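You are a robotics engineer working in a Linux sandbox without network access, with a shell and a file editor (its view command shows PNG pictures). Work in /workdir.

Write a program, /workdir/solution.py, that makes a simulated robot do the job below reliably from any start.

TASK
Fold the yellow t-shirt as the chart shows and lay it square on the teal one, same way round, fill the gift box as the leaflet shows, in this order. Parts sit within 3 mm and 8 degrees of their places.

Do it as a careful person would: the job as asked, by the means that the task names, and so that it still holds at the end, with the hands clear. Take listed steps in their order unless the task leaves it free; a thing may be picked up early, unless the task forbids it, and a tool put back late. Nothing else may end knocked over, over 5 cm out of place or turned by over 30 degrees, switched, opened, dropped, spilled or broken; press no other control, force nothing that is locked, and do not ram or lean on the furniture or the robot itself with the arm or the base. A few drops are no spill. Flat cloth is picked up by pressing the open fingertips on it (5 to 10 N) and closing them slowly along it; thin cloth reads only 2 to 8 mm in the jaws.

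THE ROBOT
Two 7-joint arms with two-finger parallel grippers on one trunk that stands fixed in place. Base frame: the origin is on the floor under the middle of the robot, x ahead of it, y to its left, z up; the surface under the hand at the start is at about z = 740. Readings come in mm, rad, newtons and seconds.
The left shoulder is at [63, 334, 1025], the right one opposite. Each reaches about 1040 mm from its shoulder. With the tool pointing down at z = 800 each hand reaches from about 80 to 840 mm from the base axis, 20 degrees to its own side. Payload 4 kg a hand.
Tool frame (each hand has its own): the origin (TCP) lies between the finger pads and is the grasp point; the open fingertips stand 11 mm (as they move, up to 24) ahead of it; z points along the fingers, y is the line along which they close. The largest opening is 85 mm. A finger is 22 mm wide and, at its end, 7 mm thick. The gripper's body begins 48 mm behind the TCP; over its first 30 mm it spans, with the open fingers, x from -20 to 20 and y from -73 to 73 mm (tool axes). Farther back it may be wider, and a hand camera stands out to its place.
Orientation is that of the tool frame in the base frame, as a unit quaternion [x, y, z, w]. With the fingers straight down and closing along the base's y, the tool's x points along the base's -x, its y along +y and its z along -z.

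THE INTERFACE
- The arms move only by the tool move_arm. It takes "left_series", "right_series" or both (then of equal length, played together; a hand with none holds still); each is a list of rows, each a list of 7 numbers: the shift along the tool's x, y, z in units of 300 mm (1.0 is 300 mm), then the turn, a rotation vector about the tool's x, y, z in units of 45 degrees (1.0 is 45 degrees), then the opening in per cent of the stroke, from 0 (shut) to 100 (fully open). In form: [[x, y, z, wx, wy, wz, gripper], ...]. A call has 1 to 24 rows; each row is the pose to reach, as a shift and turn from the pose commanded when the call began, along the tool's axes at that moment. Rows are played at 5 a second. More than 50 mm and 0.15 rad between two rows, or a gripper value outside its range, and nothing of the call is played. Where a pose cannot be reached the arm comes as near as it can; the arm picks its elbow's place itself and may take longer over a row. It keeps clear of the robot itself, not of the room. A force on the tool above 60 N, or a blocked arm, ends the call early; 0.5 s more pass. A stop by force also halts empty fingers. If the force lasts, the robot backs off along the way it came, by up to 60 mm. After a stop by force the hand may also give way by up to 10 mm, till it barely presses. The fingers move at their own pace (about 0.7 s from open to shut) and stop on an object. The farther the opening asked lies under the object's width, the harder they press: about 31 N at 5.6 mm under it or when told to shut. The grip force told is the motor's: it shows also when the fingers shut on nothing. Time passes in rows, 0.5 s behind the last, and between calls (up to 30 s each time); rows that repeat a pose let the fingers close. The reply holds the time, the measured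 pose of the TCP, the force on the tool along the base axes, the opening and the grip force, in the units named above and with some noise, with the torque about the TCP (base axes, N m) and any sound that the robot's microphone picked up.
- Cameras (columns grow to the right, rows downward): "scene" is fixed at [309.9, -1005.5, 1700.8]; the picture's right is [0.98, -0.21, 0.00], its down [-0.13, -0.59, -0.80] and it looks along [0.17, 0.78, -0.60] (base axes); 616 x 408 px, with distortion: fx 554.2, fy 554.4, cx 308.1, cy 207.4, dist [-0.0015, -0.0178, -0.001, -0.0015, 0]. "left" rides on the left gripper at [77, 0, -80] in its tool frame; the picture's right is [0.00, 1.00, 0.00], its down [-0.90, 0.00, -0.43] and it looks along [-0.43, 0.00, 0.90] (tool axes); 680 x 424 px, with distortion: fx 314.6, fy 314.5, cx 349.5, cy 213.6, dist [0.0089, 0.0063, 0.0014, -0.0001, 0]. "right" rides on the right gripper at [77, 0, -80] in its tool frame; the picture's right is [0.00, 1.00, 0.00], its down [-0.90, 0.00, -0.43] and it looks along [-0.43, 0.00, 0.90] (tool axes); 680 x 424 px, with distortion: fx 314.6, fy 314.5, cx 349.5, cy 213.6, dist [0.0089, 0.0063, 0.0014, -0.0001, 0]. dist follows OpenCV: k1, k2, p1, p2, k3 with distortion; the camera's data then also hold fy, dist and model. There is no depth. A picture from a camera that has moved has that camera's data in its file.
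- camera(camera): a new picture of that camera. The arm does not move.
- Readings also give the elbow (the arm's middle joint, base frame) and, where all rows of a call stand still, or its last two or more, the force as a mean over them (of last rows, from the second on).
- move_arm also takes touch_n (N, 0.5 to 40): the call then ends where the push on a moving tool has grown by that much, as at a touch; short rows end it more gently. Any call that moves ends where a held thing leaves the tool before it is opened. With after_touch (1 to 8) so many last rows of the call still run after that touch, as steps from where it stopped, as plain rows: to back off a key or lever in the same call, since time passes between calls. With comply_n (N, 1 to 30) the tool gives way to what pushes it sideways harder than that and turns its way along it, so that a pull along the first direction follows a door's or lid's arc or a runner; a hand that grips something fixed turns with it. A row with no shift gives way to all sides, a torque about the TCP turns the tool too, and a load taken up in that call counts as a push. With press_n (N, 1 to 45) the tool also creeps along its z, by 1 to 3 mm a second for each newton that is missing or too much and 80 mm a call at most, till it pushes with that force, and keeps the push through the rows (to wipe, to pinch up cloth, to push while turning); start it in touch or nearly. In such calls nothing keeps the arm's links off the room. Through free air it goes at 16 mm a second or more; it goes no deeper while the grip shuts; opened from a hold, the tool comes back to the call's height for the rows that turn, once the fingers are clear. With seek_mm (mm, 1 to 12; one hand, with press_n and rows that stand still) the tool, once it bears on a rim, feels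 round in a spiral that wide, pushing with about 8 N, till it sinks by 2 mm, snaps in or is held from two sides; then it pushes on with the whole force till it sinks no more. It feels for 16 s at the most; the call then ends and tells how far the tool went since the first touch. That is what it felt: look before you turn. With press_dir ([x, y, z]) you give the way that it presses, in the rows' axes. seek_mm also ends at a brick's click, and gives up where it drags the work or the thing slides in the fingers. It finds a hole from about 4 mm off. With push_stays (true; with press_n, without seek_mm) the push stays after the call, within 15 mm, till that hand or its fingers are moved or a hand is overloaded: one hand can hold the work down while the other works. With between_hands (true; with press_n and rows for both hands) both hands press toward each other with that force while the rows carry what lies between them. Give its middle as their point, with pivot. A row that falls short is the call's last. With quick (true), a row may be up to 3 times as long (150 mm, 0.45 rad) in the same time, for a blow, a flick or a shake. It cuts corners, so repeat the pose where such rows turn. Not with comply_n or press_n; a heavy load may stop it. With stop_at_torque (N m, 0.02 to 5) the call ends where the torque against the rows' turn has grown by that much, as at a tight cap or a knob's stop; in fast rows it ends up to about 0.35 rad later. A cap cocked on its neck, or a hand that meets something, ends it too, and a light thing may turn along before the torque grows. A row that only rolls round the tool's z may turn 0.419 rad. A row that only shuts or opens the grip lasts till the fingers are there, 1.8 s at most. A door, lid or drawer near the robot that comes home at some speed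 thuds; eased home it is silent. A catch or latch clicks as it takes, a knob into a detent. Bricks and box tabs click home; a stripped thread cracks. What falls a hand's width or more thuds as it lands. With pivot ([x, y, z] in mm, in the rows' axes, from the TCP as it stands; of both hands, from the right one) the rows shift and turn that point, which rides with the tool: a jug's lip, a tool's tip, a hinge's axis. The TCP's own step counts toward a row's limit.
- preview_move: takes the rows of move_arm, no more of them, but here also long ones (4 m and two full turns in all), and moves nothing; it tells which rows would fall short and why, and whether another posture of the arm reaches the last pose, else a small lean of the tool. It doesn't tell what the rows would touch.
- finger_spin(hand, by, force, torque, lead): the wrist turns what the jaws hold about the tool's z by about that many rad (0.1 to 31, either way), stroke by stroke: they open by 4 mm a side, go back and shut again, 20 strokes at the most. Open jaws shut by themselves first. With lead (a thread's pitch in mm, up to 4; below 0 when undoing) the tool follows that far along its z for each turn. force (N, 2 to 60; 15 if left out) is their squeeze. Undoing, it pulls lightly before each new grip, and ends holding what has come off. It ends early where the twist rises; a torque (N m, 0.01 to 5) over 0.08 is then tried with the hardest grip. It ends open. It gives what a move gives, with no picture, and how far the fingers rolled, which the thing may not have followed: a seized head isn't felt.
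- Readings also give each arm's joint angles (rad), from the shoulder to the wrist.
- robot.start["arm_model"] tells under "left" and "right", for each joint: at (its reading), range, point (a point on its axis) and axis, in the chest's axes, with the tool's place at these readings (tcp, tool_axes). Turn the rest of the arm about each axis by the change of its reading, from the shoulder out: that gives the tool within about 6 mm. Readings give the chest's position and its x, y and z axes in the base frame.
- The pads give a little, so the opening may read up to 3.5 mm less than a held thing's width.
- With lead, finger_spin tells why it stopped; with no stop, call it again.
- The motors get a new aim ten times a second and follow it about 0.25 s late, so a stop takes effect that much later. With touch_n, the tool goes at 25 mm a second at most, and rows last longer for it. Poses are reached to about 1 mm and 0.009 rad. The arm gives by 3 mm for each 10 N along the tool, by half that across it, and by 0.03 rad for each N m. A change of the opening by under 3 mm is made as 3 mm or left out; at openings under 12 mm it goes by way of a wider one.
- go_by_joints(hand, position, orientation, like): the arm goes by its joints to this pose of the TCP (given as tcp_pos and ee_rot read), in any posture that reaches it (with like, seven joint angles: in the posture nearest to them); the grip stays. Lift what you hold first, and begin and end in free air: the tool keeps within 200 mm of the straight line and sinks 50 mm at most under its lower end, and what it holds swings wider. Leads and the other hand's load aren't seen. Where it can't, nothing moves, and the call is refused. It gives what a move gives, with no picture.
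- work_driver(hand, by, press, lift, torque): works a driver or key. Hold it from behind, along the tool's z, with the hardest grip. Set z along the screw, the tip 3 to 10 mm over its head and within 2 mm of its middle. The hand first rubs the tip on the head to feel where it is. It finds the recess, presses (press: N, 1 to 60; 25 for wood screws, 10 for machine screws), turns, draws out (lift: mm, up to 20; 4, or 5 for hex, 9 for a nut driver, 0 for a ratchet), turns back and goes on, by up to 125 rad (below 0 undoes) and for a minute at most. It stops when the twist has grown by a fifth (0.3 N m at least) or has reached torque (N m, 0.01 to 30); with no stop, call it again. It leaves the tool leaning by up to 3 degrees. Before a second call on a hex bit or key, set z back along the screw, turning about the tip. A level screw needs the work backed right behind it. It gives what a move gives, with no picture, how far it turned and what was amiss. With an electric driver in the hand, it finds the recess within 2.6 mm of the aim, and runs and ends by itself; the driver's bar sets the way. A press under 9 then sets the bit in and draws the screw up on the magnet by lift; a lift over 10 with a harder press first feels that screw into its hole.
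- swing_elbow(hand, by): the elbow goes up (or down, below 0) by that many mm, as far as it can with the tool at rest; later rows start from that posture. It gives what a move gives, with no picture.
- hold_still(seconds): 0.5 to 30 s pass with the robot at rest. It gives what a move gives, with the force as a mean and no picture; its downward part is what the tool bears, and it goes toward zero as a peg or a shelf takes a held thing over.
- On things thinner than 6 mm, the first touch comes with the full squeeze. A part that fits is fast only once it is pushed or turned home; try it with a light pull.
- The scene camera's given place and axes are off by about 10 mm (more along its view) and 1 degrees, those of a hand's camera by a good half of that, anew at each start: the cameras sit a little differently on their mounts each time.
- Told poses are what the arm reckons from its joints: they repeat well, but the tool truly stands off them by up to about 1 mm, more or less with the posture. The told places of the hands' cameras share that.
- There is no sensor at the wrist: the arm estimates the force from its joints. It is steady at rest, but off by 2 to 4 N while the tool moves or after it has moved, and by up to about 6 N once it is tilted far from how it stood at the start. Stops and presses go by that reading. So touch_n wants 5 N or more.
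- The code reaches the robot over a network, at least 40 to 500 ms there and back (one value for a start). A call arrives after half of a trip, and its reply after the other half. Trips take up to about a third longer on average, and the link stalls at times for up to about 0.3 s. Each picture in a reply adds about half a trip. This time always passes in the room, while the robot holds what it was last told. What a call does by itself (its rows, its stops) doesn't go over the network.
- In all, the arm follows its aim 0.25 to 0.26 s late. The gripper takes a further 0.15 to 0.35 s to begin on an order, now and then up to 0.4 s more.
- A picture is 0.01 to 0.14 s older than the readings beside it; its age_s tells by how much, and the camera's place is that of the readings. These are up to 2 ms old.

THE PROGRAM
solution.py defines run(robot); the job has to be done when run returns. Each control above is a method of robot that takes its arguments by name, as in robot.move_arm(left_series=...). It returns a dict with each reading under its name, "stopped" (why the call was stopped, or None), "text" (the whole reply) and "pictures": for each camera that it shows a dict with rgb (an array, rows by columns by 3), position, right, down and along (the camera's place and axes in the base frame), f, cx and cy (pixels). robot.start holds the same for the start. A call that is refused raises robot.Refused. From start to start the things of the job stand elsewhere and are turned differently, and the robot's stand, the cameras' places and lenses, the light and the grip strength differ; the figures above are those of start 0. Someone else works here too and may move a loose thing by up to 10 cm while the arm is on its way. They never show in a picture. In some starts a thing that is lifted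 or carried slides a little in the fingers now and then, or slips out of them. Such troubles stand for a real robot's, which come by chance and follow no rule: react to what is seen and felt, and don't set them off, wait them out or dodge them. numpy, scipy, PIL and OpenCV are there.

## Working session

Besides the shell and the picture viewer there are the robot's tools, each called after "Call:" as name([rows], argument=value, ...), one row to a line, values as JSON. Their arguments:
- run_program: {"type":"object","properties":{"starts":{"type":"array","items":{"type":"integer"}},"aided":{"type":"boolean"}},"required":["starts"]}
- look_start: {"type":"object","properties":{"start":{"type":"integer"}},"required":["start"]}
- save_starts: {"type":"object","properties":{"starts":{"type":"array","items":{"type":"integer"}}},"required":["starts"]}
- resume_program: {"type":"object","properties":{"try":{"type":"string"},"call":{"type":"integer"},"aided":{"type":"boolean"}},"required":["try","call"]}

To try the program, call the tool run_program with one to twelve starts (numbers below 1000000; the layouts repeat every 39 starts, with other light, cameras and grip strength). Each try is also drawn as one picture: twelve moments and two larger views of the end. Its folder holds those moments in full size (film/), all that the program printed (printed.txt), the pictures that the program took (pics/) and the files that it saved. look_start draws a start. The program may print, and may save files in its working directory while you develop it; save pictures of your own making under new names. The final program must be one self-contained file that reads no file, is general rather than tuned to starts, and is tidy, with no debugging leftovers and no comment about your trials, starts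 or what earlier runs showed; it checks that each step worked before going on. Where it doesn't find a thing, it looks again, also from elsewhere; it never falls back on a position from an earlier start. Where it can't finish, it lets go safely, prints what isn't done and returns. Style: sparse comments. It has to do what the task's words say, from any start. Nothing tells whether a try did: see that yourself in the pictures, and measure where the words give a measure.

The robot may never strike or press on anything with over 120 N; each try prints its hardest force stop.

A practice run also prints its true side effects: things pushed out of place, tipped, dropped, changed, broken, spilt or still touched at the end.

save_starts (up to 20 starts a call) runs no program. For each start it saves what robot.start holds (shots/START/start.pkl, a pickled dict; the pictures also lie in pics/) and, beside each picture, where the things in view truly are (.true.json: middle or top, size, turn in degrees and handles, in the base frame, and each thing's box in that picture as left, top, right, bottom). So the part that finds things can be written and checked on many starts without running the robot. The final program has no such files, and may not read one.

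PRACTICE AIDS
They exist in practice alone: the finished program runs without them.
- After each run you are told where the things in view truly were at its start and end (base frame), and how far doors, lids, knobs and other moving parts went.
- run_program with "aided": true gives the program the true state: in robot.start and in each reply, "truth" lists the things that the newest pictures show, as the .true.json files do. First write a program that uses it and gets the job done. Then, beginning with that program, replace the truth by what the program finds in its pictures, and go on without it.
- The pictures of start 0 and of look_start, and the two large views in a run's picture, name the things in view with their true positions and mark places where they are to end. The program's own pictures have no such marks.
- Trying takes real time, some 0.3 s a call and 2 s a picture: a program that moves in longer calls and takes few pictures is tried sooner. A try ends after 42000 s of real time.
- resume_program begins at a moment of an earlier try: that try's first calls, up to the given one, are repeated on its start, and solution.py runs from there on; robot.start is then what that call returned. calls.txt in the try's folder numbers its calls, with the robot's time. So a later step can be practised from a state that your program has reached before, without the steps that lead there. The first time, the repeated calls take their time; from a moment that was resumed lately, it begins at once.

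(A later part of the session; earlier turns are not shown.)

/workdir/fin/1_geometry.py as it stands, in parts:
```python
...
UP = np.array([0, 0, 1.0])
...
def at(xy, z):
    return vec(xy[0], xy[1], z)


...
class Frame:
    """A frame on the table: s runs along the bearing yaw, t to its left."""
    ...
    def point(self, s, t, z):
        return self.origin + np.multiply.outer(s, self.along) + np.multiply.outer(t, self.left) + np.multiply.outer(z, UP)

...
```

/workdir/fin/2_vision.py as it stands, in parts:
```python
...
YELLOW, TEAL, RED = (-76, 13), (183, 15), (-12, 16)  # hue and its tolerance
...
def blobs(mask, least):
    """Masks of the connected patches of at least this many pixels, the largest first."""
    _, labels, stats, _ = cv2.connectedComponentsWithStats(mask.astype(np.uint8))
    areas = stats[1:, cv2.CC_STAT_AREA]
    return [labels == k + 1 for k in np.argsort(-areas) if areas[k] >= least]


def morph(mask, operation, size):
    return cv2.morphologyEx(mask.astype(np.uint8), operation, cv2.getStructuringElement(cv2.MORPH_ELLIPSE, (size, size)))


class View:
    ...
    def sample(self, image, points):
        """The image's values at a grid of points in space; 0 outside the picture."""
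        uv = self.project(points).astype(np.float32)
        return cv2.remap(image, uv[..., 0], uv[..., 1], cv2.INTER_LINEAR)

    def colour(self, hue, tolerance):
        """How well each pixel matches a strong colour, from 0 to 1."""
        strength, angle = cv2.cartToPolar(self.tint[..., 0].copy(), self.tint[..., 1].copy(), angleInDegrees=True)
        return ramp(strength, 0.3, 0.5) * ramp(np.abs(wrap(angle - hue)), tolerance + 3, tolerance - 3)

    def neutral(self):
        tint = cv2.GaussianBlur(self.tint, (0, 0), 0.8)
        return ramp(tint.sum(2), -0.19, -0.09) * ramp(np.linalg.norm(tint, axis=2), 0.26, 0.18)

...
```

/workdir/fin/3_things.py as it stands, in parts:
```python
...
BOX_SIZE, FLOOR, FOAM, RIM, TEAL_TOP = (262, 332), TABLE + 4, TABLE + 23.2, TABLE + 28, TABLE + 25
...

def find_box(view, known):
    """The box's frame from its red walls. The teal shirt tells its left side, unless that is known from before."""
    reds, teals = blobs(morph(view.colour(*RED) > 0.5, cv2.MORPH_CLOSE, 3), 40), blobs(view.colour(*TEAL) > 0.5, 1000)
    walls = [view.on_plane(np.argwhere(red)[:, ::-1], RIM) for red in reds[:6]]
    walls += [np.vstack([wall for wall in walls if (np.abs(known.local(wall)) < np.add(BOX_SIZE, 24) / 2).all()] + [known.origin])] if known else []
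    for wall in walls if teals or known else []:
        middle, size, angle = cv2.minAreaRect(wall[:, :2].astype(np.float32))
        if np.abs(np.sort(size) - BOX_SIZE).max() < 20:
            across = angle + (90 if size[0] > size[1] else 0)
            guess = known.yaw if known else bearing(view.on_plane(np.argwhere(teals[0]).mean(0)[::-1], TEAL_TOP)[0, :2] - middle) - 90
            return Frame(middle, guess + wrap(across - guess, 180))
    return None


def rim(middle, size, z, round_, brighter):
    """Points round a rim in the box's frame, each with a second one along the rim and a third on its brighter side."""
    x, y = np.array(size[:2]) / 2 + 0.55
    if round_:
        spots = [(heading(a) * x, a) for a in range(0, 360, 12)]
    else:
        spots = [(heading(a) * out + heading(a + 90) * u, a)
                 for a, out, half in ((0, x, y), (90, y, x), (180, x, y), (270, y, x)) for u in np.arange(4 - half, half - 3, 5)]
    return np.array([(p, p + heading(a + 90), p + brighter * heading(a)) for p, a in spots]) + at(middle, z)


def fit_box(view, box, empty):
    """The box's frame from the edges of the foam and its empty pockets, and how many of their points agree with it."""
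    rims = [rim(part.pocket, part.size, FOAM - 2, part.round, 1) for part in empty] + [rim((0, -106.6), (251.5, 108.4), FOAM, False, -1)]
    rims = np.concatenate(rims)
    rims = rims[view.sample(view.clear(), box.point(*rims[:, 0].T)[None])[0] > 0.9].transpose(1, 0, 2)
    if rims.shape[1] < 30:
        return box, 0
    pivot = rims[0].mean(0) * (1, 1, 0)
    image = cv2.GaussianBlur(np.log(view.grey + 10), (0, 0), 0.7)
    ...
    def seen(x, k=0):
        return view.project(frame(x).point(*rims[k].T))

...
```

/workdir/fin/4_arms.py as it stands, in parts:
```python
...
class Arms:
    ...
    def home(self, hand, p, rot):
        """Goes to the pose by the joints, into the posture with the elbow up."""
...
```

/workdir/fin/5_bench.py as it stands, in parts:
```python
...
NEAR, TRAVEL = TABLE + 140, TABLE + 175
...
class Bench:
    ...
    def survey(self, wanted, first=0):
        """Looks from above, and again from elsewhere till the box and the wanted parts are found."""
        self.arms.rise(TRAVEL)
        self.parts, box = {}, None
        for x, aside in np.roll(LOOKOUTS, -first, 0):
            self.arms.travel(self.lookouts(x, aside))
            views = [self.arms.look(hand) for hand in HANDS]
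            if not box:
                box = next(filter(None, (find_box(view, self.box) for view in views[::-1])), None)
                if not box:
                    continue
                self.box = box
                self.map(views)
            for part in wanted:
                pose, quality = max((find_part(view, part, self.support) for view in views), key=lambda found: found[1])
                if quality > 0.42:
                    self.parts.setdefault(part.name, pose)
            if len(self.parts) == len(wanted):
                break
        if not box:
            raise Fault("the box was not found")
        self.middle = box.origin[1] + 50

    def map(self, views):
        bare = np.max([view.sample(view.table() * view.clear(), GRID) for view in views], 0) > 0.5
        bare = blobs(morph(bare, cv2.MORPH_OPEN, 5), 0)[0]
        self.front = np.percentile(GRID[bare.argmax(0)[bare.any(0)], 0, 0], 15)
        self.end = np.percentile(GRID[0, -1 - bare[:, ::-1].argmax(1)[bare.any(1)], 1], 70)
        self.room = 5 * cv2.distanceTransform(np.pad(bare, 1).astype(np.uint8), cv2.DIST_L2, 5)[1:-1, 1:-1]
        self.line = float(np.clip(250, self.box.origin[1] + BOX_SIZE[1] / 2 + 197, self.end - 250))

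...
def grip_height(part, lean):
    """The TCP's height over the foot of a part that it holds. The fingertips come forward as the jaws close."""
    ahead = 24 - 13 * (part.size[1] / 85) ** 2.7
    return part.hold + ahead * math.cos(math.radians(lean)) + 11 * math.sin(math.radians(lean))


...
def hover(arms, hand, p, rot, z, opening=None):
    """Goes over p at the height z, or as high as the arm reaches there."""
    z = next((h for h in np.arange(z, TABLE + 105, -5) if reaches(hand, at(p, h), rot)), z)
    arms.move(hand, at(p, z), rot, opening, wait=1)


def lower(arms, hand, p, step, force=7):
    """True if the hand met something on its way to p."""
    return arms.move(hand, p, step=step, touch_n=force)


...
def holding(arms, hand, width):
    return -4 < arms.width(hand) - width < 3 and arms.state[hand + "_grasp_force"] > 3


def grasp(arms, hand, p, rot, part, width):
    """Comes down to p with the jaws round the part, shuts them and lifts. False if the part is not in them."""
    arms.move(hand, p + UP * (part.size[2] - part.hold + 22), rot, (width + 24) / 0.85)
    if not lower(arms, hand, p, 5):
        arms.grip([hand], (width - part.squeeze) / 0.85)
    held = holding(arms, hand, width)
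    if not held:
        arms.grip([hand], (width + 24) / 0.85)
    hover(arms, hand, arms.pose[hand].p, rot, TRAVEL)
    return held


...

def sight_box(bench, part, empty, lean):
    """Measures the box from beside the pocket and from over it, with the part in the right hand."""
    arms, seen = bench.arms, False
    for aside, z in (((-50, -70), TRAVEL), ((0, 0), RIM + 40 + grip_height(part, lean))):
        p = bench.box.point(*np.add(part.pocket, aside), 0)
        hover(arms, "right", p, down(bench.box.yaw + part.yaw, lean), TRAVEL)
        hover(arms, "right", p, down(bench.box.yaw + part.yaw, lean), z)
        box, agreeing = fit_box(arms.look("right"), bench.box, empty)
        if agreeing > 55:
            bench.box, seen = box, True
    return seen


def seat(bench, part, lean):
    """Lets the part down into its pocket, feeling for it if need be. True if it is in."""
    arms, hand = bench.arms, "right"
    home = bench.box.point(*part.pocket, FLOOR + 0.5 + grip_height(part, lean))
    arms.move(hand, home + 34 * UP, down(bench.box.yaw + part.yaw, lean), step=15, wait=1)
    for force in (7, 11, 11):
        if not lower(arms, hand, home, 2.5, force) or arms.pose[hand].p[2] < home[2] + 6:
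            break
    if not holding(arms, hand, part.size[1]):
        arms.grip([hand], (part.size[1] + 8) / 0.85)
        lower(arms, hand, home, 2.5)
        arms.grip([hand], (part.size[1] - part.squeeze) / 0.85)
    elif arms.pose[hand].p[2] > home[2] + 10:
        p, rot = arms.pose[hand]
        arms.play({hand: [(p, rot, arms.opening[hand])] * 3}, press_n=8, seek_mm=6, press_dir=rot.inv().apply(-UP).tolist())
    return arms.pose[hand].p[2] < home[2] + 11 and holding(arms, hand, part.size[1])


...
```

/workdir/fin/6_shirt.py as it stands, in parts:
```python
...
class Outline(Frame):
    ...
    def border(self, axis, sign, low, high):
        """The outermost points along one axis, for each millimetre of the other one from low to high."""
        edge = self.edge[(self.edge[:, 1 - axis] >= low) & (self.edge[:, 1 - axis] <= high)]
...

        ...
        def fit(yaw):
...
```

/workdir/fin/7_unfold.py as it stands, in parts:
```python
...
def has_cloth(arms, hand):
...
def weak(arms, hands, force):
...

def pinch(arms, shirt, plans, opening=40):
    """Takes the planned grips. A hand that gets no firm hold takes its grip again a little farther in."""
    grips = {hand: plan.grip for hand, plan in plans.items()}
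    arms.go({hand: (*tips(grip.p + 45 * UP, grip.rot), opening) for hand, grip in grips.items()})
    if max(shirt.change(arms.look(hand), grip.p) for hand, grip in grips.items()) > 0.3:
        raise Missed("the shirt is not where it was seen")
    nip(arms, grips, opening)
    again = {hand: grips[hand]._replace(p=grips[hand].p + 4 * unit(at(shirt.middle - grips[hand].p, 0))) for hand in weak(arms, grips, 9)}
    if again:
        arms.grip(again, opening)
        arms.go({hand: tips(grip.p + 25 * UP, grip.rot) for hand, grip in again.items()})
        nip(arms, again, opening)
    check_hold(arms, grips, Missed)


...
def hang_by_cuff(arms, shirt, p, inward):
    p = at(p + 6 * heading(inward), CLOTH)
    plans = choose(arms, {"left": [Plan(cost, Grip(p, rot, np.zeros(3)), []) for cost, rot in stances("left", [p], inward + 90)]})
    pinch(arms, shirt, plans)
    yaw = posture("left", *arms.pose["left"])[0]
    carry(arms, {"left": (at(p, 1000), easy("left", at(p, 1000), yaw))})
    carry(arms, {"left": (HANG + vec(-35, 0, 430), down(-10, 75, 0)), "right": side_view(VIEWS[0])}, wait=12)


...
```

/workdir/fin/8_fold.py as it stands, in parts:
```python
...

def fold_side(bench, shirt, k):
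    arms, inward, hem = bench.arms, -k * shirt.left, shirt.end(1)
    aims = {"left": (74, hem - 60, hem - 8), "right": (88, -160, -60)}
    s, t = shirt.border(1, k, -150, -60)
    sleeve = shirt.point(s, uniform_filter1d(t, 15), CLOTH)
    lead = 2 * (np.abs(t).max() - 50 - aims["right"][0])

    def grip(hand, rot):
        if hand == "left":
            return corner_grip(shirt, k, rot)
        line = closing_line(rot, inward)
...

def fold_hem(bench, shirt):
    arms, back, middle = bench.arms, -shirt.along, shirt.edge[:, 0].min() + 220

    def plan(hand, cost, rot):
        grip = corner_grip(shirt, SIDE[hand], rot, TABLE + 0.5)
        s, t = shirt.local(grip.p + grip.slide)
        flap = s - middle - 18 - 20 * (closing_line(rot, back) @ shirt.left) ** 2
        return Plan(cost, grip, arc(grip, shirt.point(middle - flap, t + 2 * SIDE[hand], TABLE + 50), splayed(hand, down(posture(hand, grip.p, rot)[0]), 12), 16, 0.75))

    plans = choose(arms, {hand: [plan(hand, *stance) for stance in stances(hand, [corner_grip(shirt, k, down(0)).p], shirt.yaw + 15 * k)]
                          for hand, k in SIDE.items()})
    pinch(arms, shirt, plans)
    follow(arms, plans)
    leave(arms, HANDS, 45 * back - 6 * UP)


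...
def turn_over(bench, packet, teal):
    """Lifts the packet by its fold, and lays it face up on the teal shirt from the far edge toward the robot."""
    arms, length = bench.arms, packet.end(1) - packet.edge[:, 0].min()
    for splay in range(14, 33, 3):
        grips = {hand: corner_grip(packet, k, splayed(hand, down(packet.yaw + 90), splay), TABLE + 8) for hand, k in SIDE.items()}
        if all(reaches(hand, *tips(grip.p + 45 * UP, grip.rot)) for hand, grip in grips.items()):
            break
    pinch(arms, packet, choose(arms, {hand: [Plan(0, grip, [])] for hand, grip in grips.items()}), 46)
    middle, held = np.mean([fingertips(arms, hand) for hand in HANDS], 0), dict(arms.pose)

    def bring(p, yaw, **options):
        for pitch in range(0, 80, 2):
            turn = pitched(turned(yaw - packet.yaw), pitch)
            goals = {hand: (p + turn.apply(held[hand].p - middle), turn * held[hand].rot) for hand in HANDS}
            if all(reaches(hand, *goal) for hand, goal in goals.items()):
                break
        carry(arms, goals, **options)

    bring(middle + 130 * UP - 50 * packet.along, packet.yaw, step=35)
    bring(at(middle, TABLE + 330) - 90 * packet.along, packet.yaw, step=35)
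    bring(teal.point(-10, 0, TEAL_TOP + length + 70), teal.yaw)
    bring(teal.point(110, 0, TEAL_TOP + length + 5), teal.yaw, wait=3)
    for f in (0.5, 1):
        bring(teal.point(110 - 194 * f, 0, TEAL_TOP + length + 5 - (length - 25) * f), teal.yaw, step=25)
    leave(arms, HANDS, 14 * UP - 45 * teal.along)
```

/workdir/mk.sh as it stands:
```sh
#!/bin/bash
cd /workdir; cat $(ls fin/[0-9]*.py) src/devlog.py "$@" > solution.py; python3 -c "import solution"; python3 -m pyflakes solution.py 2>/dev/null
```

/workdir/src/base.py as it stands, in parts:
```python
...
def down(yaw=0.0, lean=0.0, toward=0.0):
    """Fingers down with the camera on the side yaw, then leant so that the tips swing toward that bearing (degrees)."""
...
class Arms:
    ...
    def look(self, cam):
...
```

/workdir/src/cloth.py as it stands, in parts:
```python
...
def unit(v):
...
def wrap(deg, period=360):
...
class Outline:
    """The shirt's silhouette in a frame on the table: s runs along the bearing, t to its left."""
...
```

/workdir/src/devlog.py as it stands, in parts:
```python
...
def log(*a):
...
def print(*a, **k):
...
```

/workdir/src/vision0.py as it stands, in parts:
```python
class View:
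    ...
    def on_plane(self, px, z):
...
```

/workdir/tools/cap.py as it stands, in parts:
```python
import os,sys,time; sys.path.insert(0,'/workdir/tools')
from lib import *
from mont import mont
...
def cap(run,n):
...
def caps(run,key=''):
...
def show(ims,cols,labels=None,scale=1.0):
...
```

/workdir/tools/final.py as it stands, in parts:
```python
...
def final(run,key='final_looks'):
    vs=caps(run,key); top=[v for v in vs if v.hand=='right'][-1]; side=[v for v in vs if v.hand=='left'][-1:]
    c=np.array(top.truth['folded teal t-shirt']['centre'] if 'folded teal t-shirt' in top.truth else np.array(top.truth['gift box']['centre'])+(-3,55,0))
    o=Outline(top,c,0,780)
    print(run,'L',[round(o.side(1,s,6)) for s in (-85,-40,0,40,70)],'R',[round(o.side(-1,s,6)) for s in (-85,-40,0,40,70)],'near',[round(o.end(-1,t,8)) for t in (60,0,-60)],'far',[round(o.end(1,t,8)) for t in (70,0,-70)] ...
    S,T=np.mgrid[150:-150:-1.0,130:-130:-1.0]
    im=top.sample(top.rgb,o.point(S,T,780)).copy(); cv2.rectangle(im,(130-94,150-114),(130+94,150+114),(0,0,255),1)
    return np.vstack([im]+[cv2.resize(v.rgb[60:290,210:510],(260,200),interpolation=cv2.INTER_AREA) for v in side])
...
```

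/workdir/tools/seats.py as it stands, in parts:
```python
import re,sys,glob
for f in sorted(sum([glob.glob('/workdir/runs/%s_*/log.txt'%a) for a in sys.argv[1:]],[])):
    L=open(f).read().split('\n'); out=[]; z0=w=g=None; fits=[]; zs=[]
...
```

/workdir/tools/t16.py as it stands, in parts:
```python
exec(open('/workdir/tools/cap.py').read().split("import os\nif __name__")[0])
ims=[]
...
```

View /workdir/view/a.png

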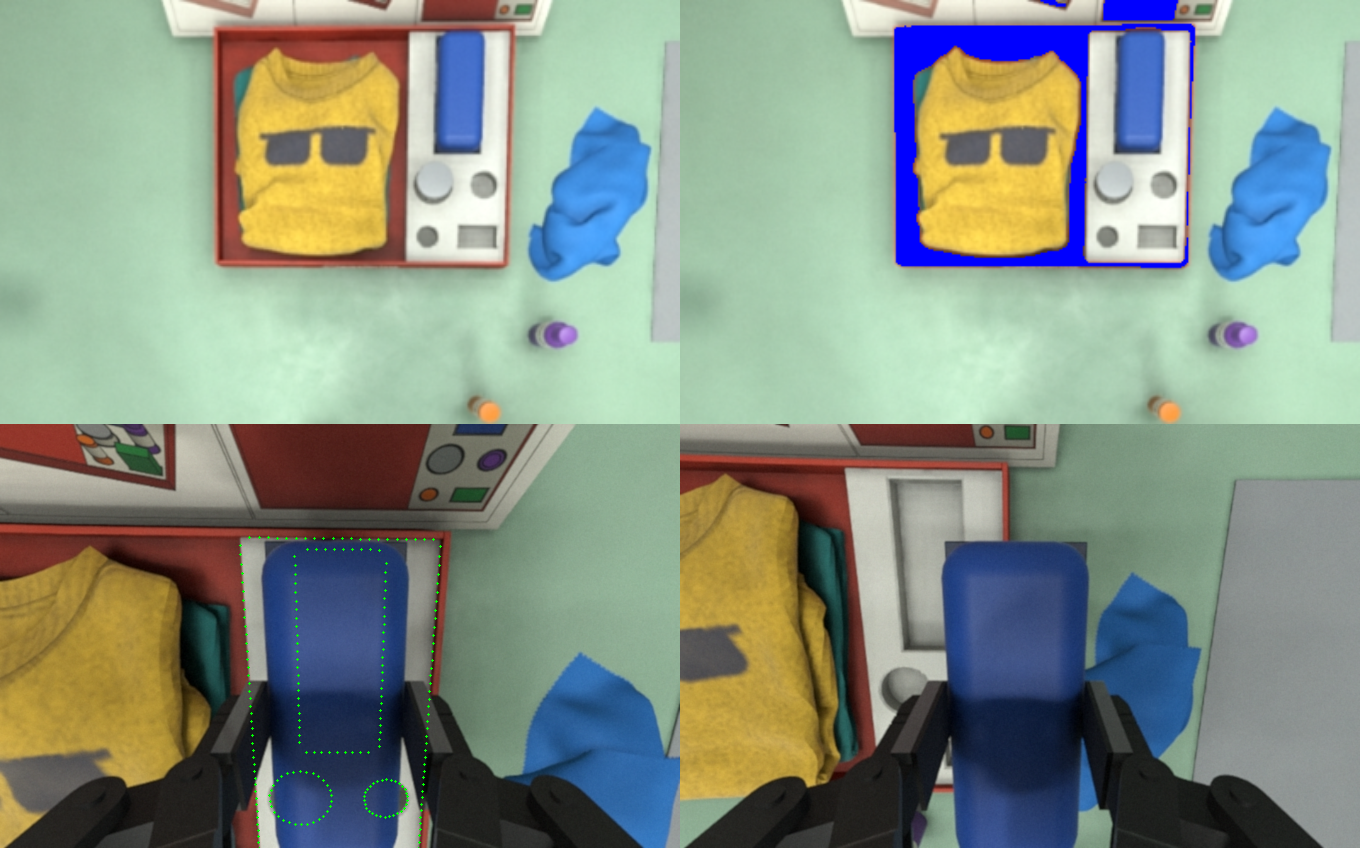

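```bash
cd /workdir; python3 - <<'E'
s=open('fin/3_things.py').read()
old=s[s.index("def find_box("):s.index("def rim(")]
s=s.replace(old,'')
s=s.replace('''def fit_box(''','''def find_box(view):
    """The box's frame, in which red walls show all round and white foam on the right, or None."""
    red, white = morph(view.colour(*RED) > 0.5, cv2.MORPH_CLOSE, 3), view.neutral()
    near_red = morph(red, cv2.MORPH_DILATE, 3).astype(np.float32)
    walls = rim((0, 0), np.subtract(BOX_SIZE, 6), RIM, False, 1)[:, 0].T
    foam = rim((0, -106.6), (235, 92), FOAM, False, 1)[:, 0].T

    def likeness(box):
        return view.sample(near_red, box.point(*walls)[None]).mean() + view.sample(white, box.point(*foam)[None]).mean()

    boxes = []
    for blob in blobs(red, 300)[:4]:
        middle, size, angle = cv2.minAreaRect(view.on_plane(np.argwhere(blob)[:, ::-1], RIM)[:, :2].astype(np.float32))
        for quarter, corner in itertools.product(range(4), itertools.product((0, 1, -1), repeat=2)):
            yaw = wrap(angle + 90 * quarter)
            boxes.append(Frame(Frame(middle, yaw).point(*(np.roll(size, quarter) - BOX_SIZE) * corner / 2, 0), yaw))
    box = max(boxes, key=likeness, default=None)
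    return box if box and likeness(box) > 1.1 else None


def fit_box(''')
open('fin/3_things.py','w').write(s)
s=open('fin/5_bench.py').read()
s=s.replace("box = next(filter(None, (find_box(view, self.box) for view in views[::-1])), None)","box = next(filter(None, map(find_box, views[::-1])), None)")
old=s[s.index("def sight_box("):s.index("def seat(")]
new='''def sight_box(bench, part, empty, lean):
    """Measures the box from beside the pocket and from over it, with the part in the right hand. True if it was seen."""
    arms, fits = bench.arms, []
    for aside, z in (((-50, -70), TRAVEL), ((0, 0), RIM + 40 + grip_height(part, lean))):
        p = bench.box.point(*np.add(part.pocket, aside), 0)
        hover(arms, "right", p, down(bench.box.yaw + part.yaw, lean), TRAVEL)
        hover(arms, "right", p, down(bench.box.yaw + part.yaw, lean), z)
        fits.append(fit_box(arms.look("right"), bench.box, empty))
        best, agreeing = max(fits, key=lambda fit: fit[1])
        if agreeing > 55:
            alike = [box.origin for box, count in fits if count > 55 and np.linalg.norm(box.origin - best.origin) < 2.5]
            bench.box = Frame(np.mean(alike, 0), best.yaw)
    return agreeing > 55


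'''
s=s.replace(old,new)
s=s.replace("or arms.pose[hand].p[2] < home[2] + 6:","or arms.pose[hand].p[2] < home[2] + 5:")
s=s.replace("elif arms.pose[hand].p[2] > home[2] + 10:","elif arms.pose[hand].p[2] > home[2] + 7:")
s=s.replace("return arms.pose[hand].p[2] < home[2] + 11 and","return arms.pose[hand].p[2] < home[2] + 7 and")
s=s.replace('''< 3 and arms.state[hand + "_grasp_force"] > 3
''','''< 3 and arms.state[hand + "_grasp_force"] > 2


def clamp(arms, hand, part, width):
    """Shuts the jaws on the part gently, and a little tighter if they hardly press."""
    arms.grip([hand], (width - part.squeeze) / 0.85)
    if arms.state[hand + "_grasp_force"] < 5:
        arms.grip([hand], (width + 4) / 0.85)
        arms.grip([hand], (width - part.squeeze - 1) / 0.85)
''')
s=s.replace('''    if not lower(arms, hand, p, 5):
        arms.grip([hand], (width - part.squeeze) / 0.85)''','''    if not lower(arms, hand, p, 5):
        clamp(arms, hand, part, width)''')
s=s.replace('''        arms.grip([hand], (part.size[1] - part.squeeze) / 0.85)''','''        clamp(arms, hand, part, part.size[1])''')
open('fin/5_bench.py','w').write(s)
E
cat > tools/t17.py <<'E'
exec(open('/workdir/tools/cap.py').read().split("import os\nif __name__")[0])
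src=open('/workdir/fin/3_things.py').read(); src=src[src.index('def find_box('):src.index('def fit_box(')].replace("return box if box and likeness(box) > 1.1 else None","return box,box and likeness(box),box and likeness(Frame(box.origin,box.yaw+180))"); exec(src)
for run in sorted(glob.glob('/workdir/runs/03[03]_*')+glob.glob('/workdir/runs/02[12]_*')):
    run=os.path.basename(run); R=[]
    for v in caps(run,'survey')[-14:]:
        t=v.truth.get('gift box')
        b,q,q2=find_box(v)
        if t and b: R.append((v.hand=='right',np.linalg.norm(b.origin[:2]-t['centre'][:2]),abs(b.yaw),q,q2))
    if R:
        R=np.array(R); ok=R[:,3]>1.1
        print(run,len(R),'rejected',R[~ok][:,[0,1,3]].round(1).tolist(),'max err',R[ok][:,1:3].max(0),'q',R[ok][:,3].min().round(2),'flip',(R[ok][:,3]-R[ok][:,4]).min().round(2))
E
python3 tools/t17.py | cut -c1-220
cat > tools/steps.py <<'E'
exec(open('/workdir/tools/cap.py').read().split("import os\nif __name__")[0])
import re
rows=[]
for run in sorted(glob.glob('/workdir/runs/%s_*'%sys.argv[1])):
    L=open(run+'/log.txt').read(); run=os.path.basename(run)
    st=re.findall(r'STEP (fold_side|fold_hem|turn_over) call (\d+)\n.*?area \d+ \[(\S+), (\S+), 0.0\] (\S+).*?(\S+) \S+\n',L)
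    row=[]
    for name,n,x,y,yaw,top in [st[0],[s for s in st if s[0]=='fold_hem'][0],st[-1]] if len(st)>3 else []:
        v=cap(run,int(n)); f=Frame((float(x),float(y)),float(yaw)); w=260 if name=='fold_side' else 125
        S,T=np.mgrid[240:-240:-1.5,w:-w:-1.5]; im=v.sample(v.rgb,f.point(S,T,750)).copy()
        cv2.putText(im,run.split('start')[1]+' '+top,(2,12),0,0.45,(0,0,0),1); row.append(im)
    if row: rows.append(np.hstack(row))
show(rows,2)
E
rm -f view/a.png; python3 tools/steps.py 033
```

```text
(no output)
```

View /workdir/view/a.png

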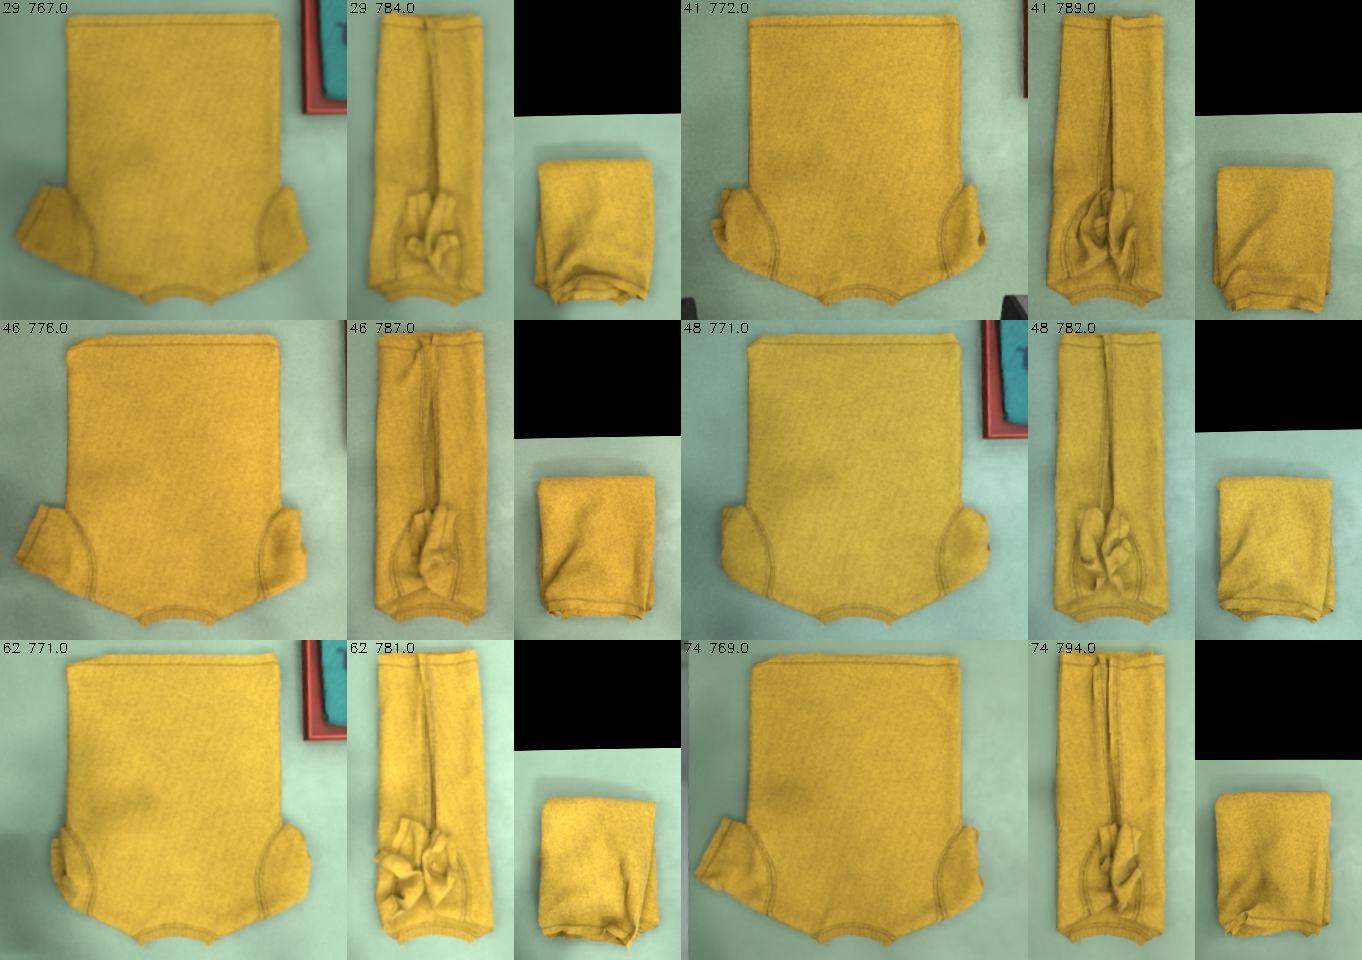

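```bash
cd /workdir; cat > tools/t18.py <<'E'
exec(open('/workdir/tools/cap.py').read().split("import os\nif __name__")[0])
import re
def axis(o,lo,hi):
    a=np.mean([np.polyfit(*o.border(1,k,lo,hi),1) for k in (1,-1)],0); return round(math.degrees(a[0]),1),round(np.polyval(a,(lo+hi)/2),1)
for run in sorted(sum([glob.glob('/workdir/runs/%s_*'%a) for a in sys.argv[1:]],[])):
    L=open(run+'/log.txt').read(); run=os.path.basename(run)
    st=re.findall(r'STEP (turn_over) call (\d+)\n.*?area \d+ \[(\S+), (\S+), 0.0\] (\S+).*?(\S+) \S+\n',L)
    if not st or 'END' not in L: continue
    _,n,x,y,yaw,top=st[-1]; o=Outline(cap(run,int(n)),(float(x),float(y)),float(yaw),754)
    e=np.polyfit(*o.border(0,1,-60,60),1)[0]
    c=[float(u) for u in re.search(r'END \[(\S+), (\S+),',L).groups()]
    f=Outline([v for v in caps(run,'final_looks') if v.hand=='right'][-1],c,0,785)
    print(run,'before',axis(o,-170,-15),'fold line',round(-math.degrees(e),1),'len',np.ptp(o.edge[:,0]),'top',top,'after',axis(f,-90,70),'fold line',round(-math.degrees(np.polyfit(*f.border(0,-1,-60,60),1)[0]),1),'len',np.ptp(f.edge[:,0]), re.findall(r'leave:\d+<turn',L) and re.findall(r'carry.*? w(\S+) g.*? w(\S+) g',L)[-1])
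E
python3 tools/t18.py 030 033; python3 - <<'E'
exec(open('/workdir/tools/cap.py').read().split("import os\nif __name__")[0])
v=cap('033_start62',265); print(v.caller, v.truth.keys(), find_box(v) and find_box(v).origin)
E
```

```text
030_start0 before (0.3, np.float64(8.6)) fold line -0.0 len 217.0 top 785.0 after (1.8, np.float64(3.0)) fold line 1.2 len 232.0 ('6.8', '6.5')
030_start12 before (1.9, np.float64(-1.9)) fold line 0.6 len 212.0 top 780.0 after (-1.3, np.float64(-2.6)) fold line 1.2 len 225.0 ('5.1', '5.1')
033_start29 before (-1.6, np.float64(3.5)) fold line 0.9 len 216.0 top 782.0 after (3.0, np.float64(6.7)) fold line 1.1 len 228.0 ('6.4', '6.1')
033_start41 before (-2.1, np.float64(7.8)) fold line -1.5 len 217.0 top 782.0 after (3.6, np.float64(3.5)) fold line -2.1 len 224.0 ('5.1', '5.1')
033_start46 before (-0.2, np.float64(1.4)) fold line 1.7 len 214.0 top 787.0 after (2.2, np.float64(1.9)) fold line 0.5 len 225.0 ('5.2', '5.9')
033_start48 before (0.9, np.float64(4.6)) fold line -1.7 len 217.0 top 784.0 after (-4.9, np.float64(-3.9)) fold line -2.0 len 239.0 ('5.7', '4.5')
033_start62 before (0.1, np.float64(-0.2)) fold line -2.2 len 222.0 top 783.0 after (-3.0, np.float64(-4.3)) fold line -1.0 len 219.0 ('4.9', '5.3')
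033_start74 before (0.9, np.float64(8.1)) fold line 0.1 len 215.0 top 782.0 after (2.4, np.float64(4.9)) fold line 1.3 len 225.0 ('6.5', '7.2')
survey:635<fill_box:874 dict_keys(['yellow t-shirt', 'small glasses case', 'strap tin', 'lens mist bottle', 'sun stick', 'wipes box']) [770.3 -80.5   0. ]
```

```bash
cd /workdir; cat >> tools/lib.py <<'E'
BOXES={0:(720,-130),1:(670,-130),2:(770,-180),3:(720,-230),4:(720,-130),5:(770,-280),6:(720,-230),7:(670,-180),8:(720,-130),9:(720,-80),10:(720,-80),11:(670,-180),12:(670,-380),13:(770,-180),14:(720,-80),15:(670,-30),16:(670,-80),17:(670,-80),18:(720,-130),19:(670,-180),20:(720,-180),21:(670,-130),23:(770,-80),25:(720,-230),26:(670,-180),27:(720,-130),29:(720,-30),30:(670,-80),31:(720,-130),32:(670,-80),33:(670,-180),34:(770,-180),35:(670,-280),36:(670,-180),37:(720,-180),38:(670,-230)}
E
sed -i "s/t=v.truth.get('gift box')/t=BOXES.get(int(run.split('start')[1])%39)/; s/t\['centre'\]\[:2\]/t/" tools/t17.py; python3 tools/t17.py | cut -c1-200
```

```text
021_start12 14 rejected [] max err [6.3 0.4] q 1.4 flip 0.71
021_start15 4 rejected [] max err [1.5 0.1] q 1.81 flip 0.99
021_start2 14 rejected [] max err [2.  0.5] q 1.6 flip 0.82
021_start23 14 rejected [] max err [9.4 0.6] q 1.65 flip 0.81
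021_start3 14 rejected [] max err [9.6 0.6] q 1.76 flip 0.83
021_start4 14 rejected [] max err [4.1 0.5] q 1.55 flip 0.82
021_start5 14 rejected [] max err [5.5 0.4] q 1.69 flip 0.83
021_start6 14 rejected [] max err [3.8 0.2] q 1.59 flip 0.82
022_start15 14 rejected [] max err [6.9 0.7] q 1.59 flip 0.81
022_start7 14 rejected [] max err [8.9 0.7] q 1.62 flip 0.82
022_start8 14 rejected [] max err [3.5 0.3] q 1.65 flip 0.82
022_start9 14 rejected [] max err [13.   0.5] q 1.68 flip 0.82
030_start0 14 rejected [] max err [5.2 0.3] q 1.58 flip 0.78
030_start12 14 rejected [[0.0, 6.1, 1.1]] max err [6.5 0.3] q 1.17 flip 0.43
030_start23 8 rejected [] max err [3.1 0.2] q 1.79 flip 0.99
030_start29 8 rejected [] max err [3.4 0.3] q 1.77 flip 0.99
033_start29 14 rejected [] max err [4.  0.4] q 1.56 flip 0.81
033_start41 14 rejected [] max err [3.9 0.4] q 1.71 flip 0.77
033_start46 14 rejected [] max err [4.8 0.3] q 1.7 flip 0.78
033_start48 14 rejected [] max err [2.6 0.6] q 1.62 flip 0.78
033_start62 14 rejected [] max err [4.1 0.8] q 1.65 flip 0.78
033_start74 14 rejected [] max err [2.7 0.3] q 1.64 flip 0.79
```

```bash
cd /workdir; grep -B16 -m1 'PRINT While' runs/033_start74/log.txt | grep -v -E 'came|change|preview|sides' | cut -c1-190; echo; for s in 29 41 46 48 62; do grep -E 'nip|squeeze|^STEP' runs/033_start$s/log.txt | python3 -c "
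import sys,re
out=[];prev=''
for l in sys.stdin:
    if l.startswith('STEP'): out.append('|'); continue
    w='+'.join('%s/%s'%x for x in re.findall(r' w(\S+) g(\S+)',l)); k=re.search(r'move (\w+):(\d+)<\w+:(\d+)',l)
    if k[1]=='squeeze': out.append('S'+w)
    elif k[2]!=prev and 'g0 ' not in l and len(out) and float(w.split('/')[0])<12: out.append(w)
print(' '.join(out))"; done;  grep -h "change" runs/03[03]_*/log.txt | awk '{print $2}' | sort -n | tail -3
```

```text
133 t241 r1520 move travel:572<overlook:988 | l [428.3, 191.9, 1270.4] F[0, 0, 0] w85.2 g0 e1445 | r [415.0, -208.5, 1040.7] F[0, 2, -1] w85.2 g0 e1434
134 t243 r1521 go_b home:564<travel:577 | r [414.9, -207.8, 1039.8] F[1, 1, 1] w85.2 g0 e1438
STEP fold_hem call 135
    choose ('left', 16, 105, 12) ('right', 58, 30, 32)
137 t248 r1527 move pinch:1075<fold_hem:1285 | l [711.9, 256.3, 811.1] F[0, 1, -1] w34.5 g0 e1249 | r [711.7, 122.5, 812.3] F[1, 2, -1] w34.5 g0 e1238
140 t250 r1537 move nip:1062<pinch:1078 | l [712.2, 256.3, 768.2] F[0, 0, 5] w34.8 g1 e1228 | r [712.3, 123.5, 770.3] F[0, 4, 1] w34.8 g0 e1215
141 t252 r1572 move nip:1064<pinch:1078 | l [699.2, 253.2, 769.4] F[2, 0, 5] w4.5 g8 e1241 | r [705.0, 135.6, 770.6] F[1, 0, 1] w0.0 g35 e1215
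142 t253 r1590 move nip:1068<pinch:1078 | l [697.6, 253.1, 771.7] F[1, 0, 1] w4.0 g8 e1242 | r [704.0, 135.1, 772.2] F[0, 1, -2] w0.0 g34 e1216
143 t258 r1680 move squeeze:1057<nip:1069 | l [697.7, 253.0, 772.0] F[1, 0, 0] w4.0 g9 e1242
PRINT While folding the shirt: the shirt is not in the fingers

| 2.6/5+2.9/10 2.6/5+2.9/10 S1.9/21+2.6/21 | 3.2/10+4.8/4 3.2/9+4.8/4 S2.9/21+4.8/4 3.5/21 3.5/20 | 2.9/4+5.8/6 2.9/3+4.5/21 S2.6/21 | 5.1/2+1.6/21 3.2/21+1.6/20 | 6.7/17+6.7/15 6.4/18+6.4/15
S5.1/24 S2.4/33 | 1.9/5+2.4/33 1.9/4+2.4/32 S1.6/33 | 1.6/32+4.0/11 1.6/32+4.0/10 S3.5/33 | 2.4/15+6.1/12 2.4/15+6.1/12 | 4.0/10+4.0/6 4.0/11+3.5/6 S3.5/33+2.9/33 | 6.4/26+6.1/27 6.4/26+6.1/26
S2.4/39 | 2.1/38+3.1/11 2.1/39+3.1/11 S2.8/39 | 3.5/5+3.1/7 3.5/5+3.1/7 S3.5/6+2.4/38 3.8/4 3.8/4 S3.8/4 | 3.1/16+4.9/8 3.1/16+4.9/8 S4.9/8 4.9/10 4.9/10 S4.9/10 | 4.9/11+2.4/4 4.5/11+1.8/39 S3.5/38 | 5.9/29+6.6/33 5.9/29+6.6/34
S4.5/6 3.3/42 3.3/42 4.5/5 4.5/5 S4.5/5 3.9/14 3.9/14 | 2.4/42+2.7/42 2.4/42+2.7/42 | 3.3/8+3.9/42 3.3/8+3.9/42 S2.7/42 | 3.3/5+4.5/41 2.7/4+4.5/42 S2.4/42 | 3.6/11+2.4/42 3.6/10+2.4/41 S2.7/41 | 6.0/29+6.9/10 6.0/29+6.3/8 S4.8/41
S5.3/34 | 1.9/42+1.9/42 1.9/42+1.9/41 | 3.0/12+1.9/41 3.0/12+1.9/42 S2.7/41 | 2.3/42+3.0/12 2.3/42+3.0/11 S2.3/42 | 2.3/42+2.3/42 2.3/42+2.3/42 | 4.9/5+3.0/42 4.9/5+3.0/42 S4.9/4 4.2/9 4.2/8 S4.2/8 | 6.5/26+6.1/33 6.1/26+6.1/33
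0.1
0.1
0.13
```

```bash
cd /workdir; python3 - <<'E'
s=open('fin/7_unfold.py').read()
s=s.replace('''def pinch(arms, shirt, plans, opening=40):
    """Takes the planned grips. A hand that gets no firm hold takes its grip again a little farther in."""''','''def pinch(arms, shirt, plans, opening=40, force=9):
    """Takes the planned grips. A hand that gets no hold of this force takes its grip again a little deeper."""''')
s=s.replace('''    again = {hand: grips[hand]._replace(p=grips[hand].p + 4 * unit(at(shirt.middle - grips[hand].p, 0))) for hand in weak(arms, grips, 9)}
''','''    again = {hand: grip._replace(p=grip.p + 4 * unit(shirt.middle - grip.p) - UP) for hand, grip in grips.items()
             if weak(arms, [hand], force) or not has_cloth(arms, hand)}
''')
open('fin/7_unfold.py','w').write(s)
s=open('fin/8_fold.py').read()
s=s.replace("pinch(arms, shirt, plans)","pinch(arms, shirt, plans, force=0)")
s=s.replace('{"left": (74, hem - 60, hem - 8), "right": (88, -160, -60)}','{"left": (77, hem - 60, hem - 8), "right": (93, -160, -60)}')
s=s.replace("shirt.edge[:, 0].min() + 220","shirt.edge[:, 0].min() + 225")
s=s.replace("bring(teal.point(110, 0, TEAL_TOP + length + 5), teal.yaw, wait=3)","bring(teal.point(120, 0, TEAL_TOP + length + 3), teal.yaw, wait=3)")
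s=s.replace("teal.point(110 - 194 * f, 0, TEAL_TOP + length + 5 - (length - 25) * f)","teal.point(120 - 203 * f, 0, TEAL_TOP + length + 3 - (length - 27) * f)")
s=s.replace("14 * UP - 45 * teal.along","6 * UP - 45 * teal.along")
open('fin/8_fold.py','w').write(s)
E
sed -i 's/^    for bx,bys in .*/    for bx,bys in ((670,(-380,-30)),(720,(-30,)),(770,(-280,-80))):/' tools/t15.py; python3 tools/t15.py 2>&1 | cut -d'|' -f1,2,4,5,6; ./mk.sh src/devfull.py
```

```text
670 -380 0 0 l-61/0 r58/0 | l0/0 r44/44 | l89/24 r29/12 | l89/14 r89/14
670 -380 15 15 l-57/0 r62/0 | l0/24 r29/48 | l89/24 r29/12 | l89/14 r89/14
670 -30 0 0 l-61/0 r58/4 | l0/24 r59/52 | l104/12 r29/36 | l89/14 r89/14
670 -30 15 15 l-57/0 r62/16 | l0/12 r59/56 | l104/12 r29/40 | l89/14 r89/14
720 -30 0 0 l-61/0 r58/12 | l0/12 r59/56 | l104/12 r29/40 | l89/14 r89/14
720 -30 15 15 l-57/0 r62/24 | l0/12 r59/56 | l104/12 r29/44 | l89/20 r89/20
770 -280 0 0 l-61/0 r58/4 | l0/28 r44/44 | l104/12 r29/28 | l89/14 r89/14
770 -280 15 15 l-57/0 r62/16 | l0/20 r44/44 | l104/12 r29/28 | l89/14 r89/14
770 -80 0 0 l-61/0 r58/16 | l0/24 r59/44 | l104/12 r29/36 | l89/14 r89/14
770 -80 15 15 l-57/0 r62/24 | l0/16 r59/48 | l104/16 r29/40 | l89/14 r89/14
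```

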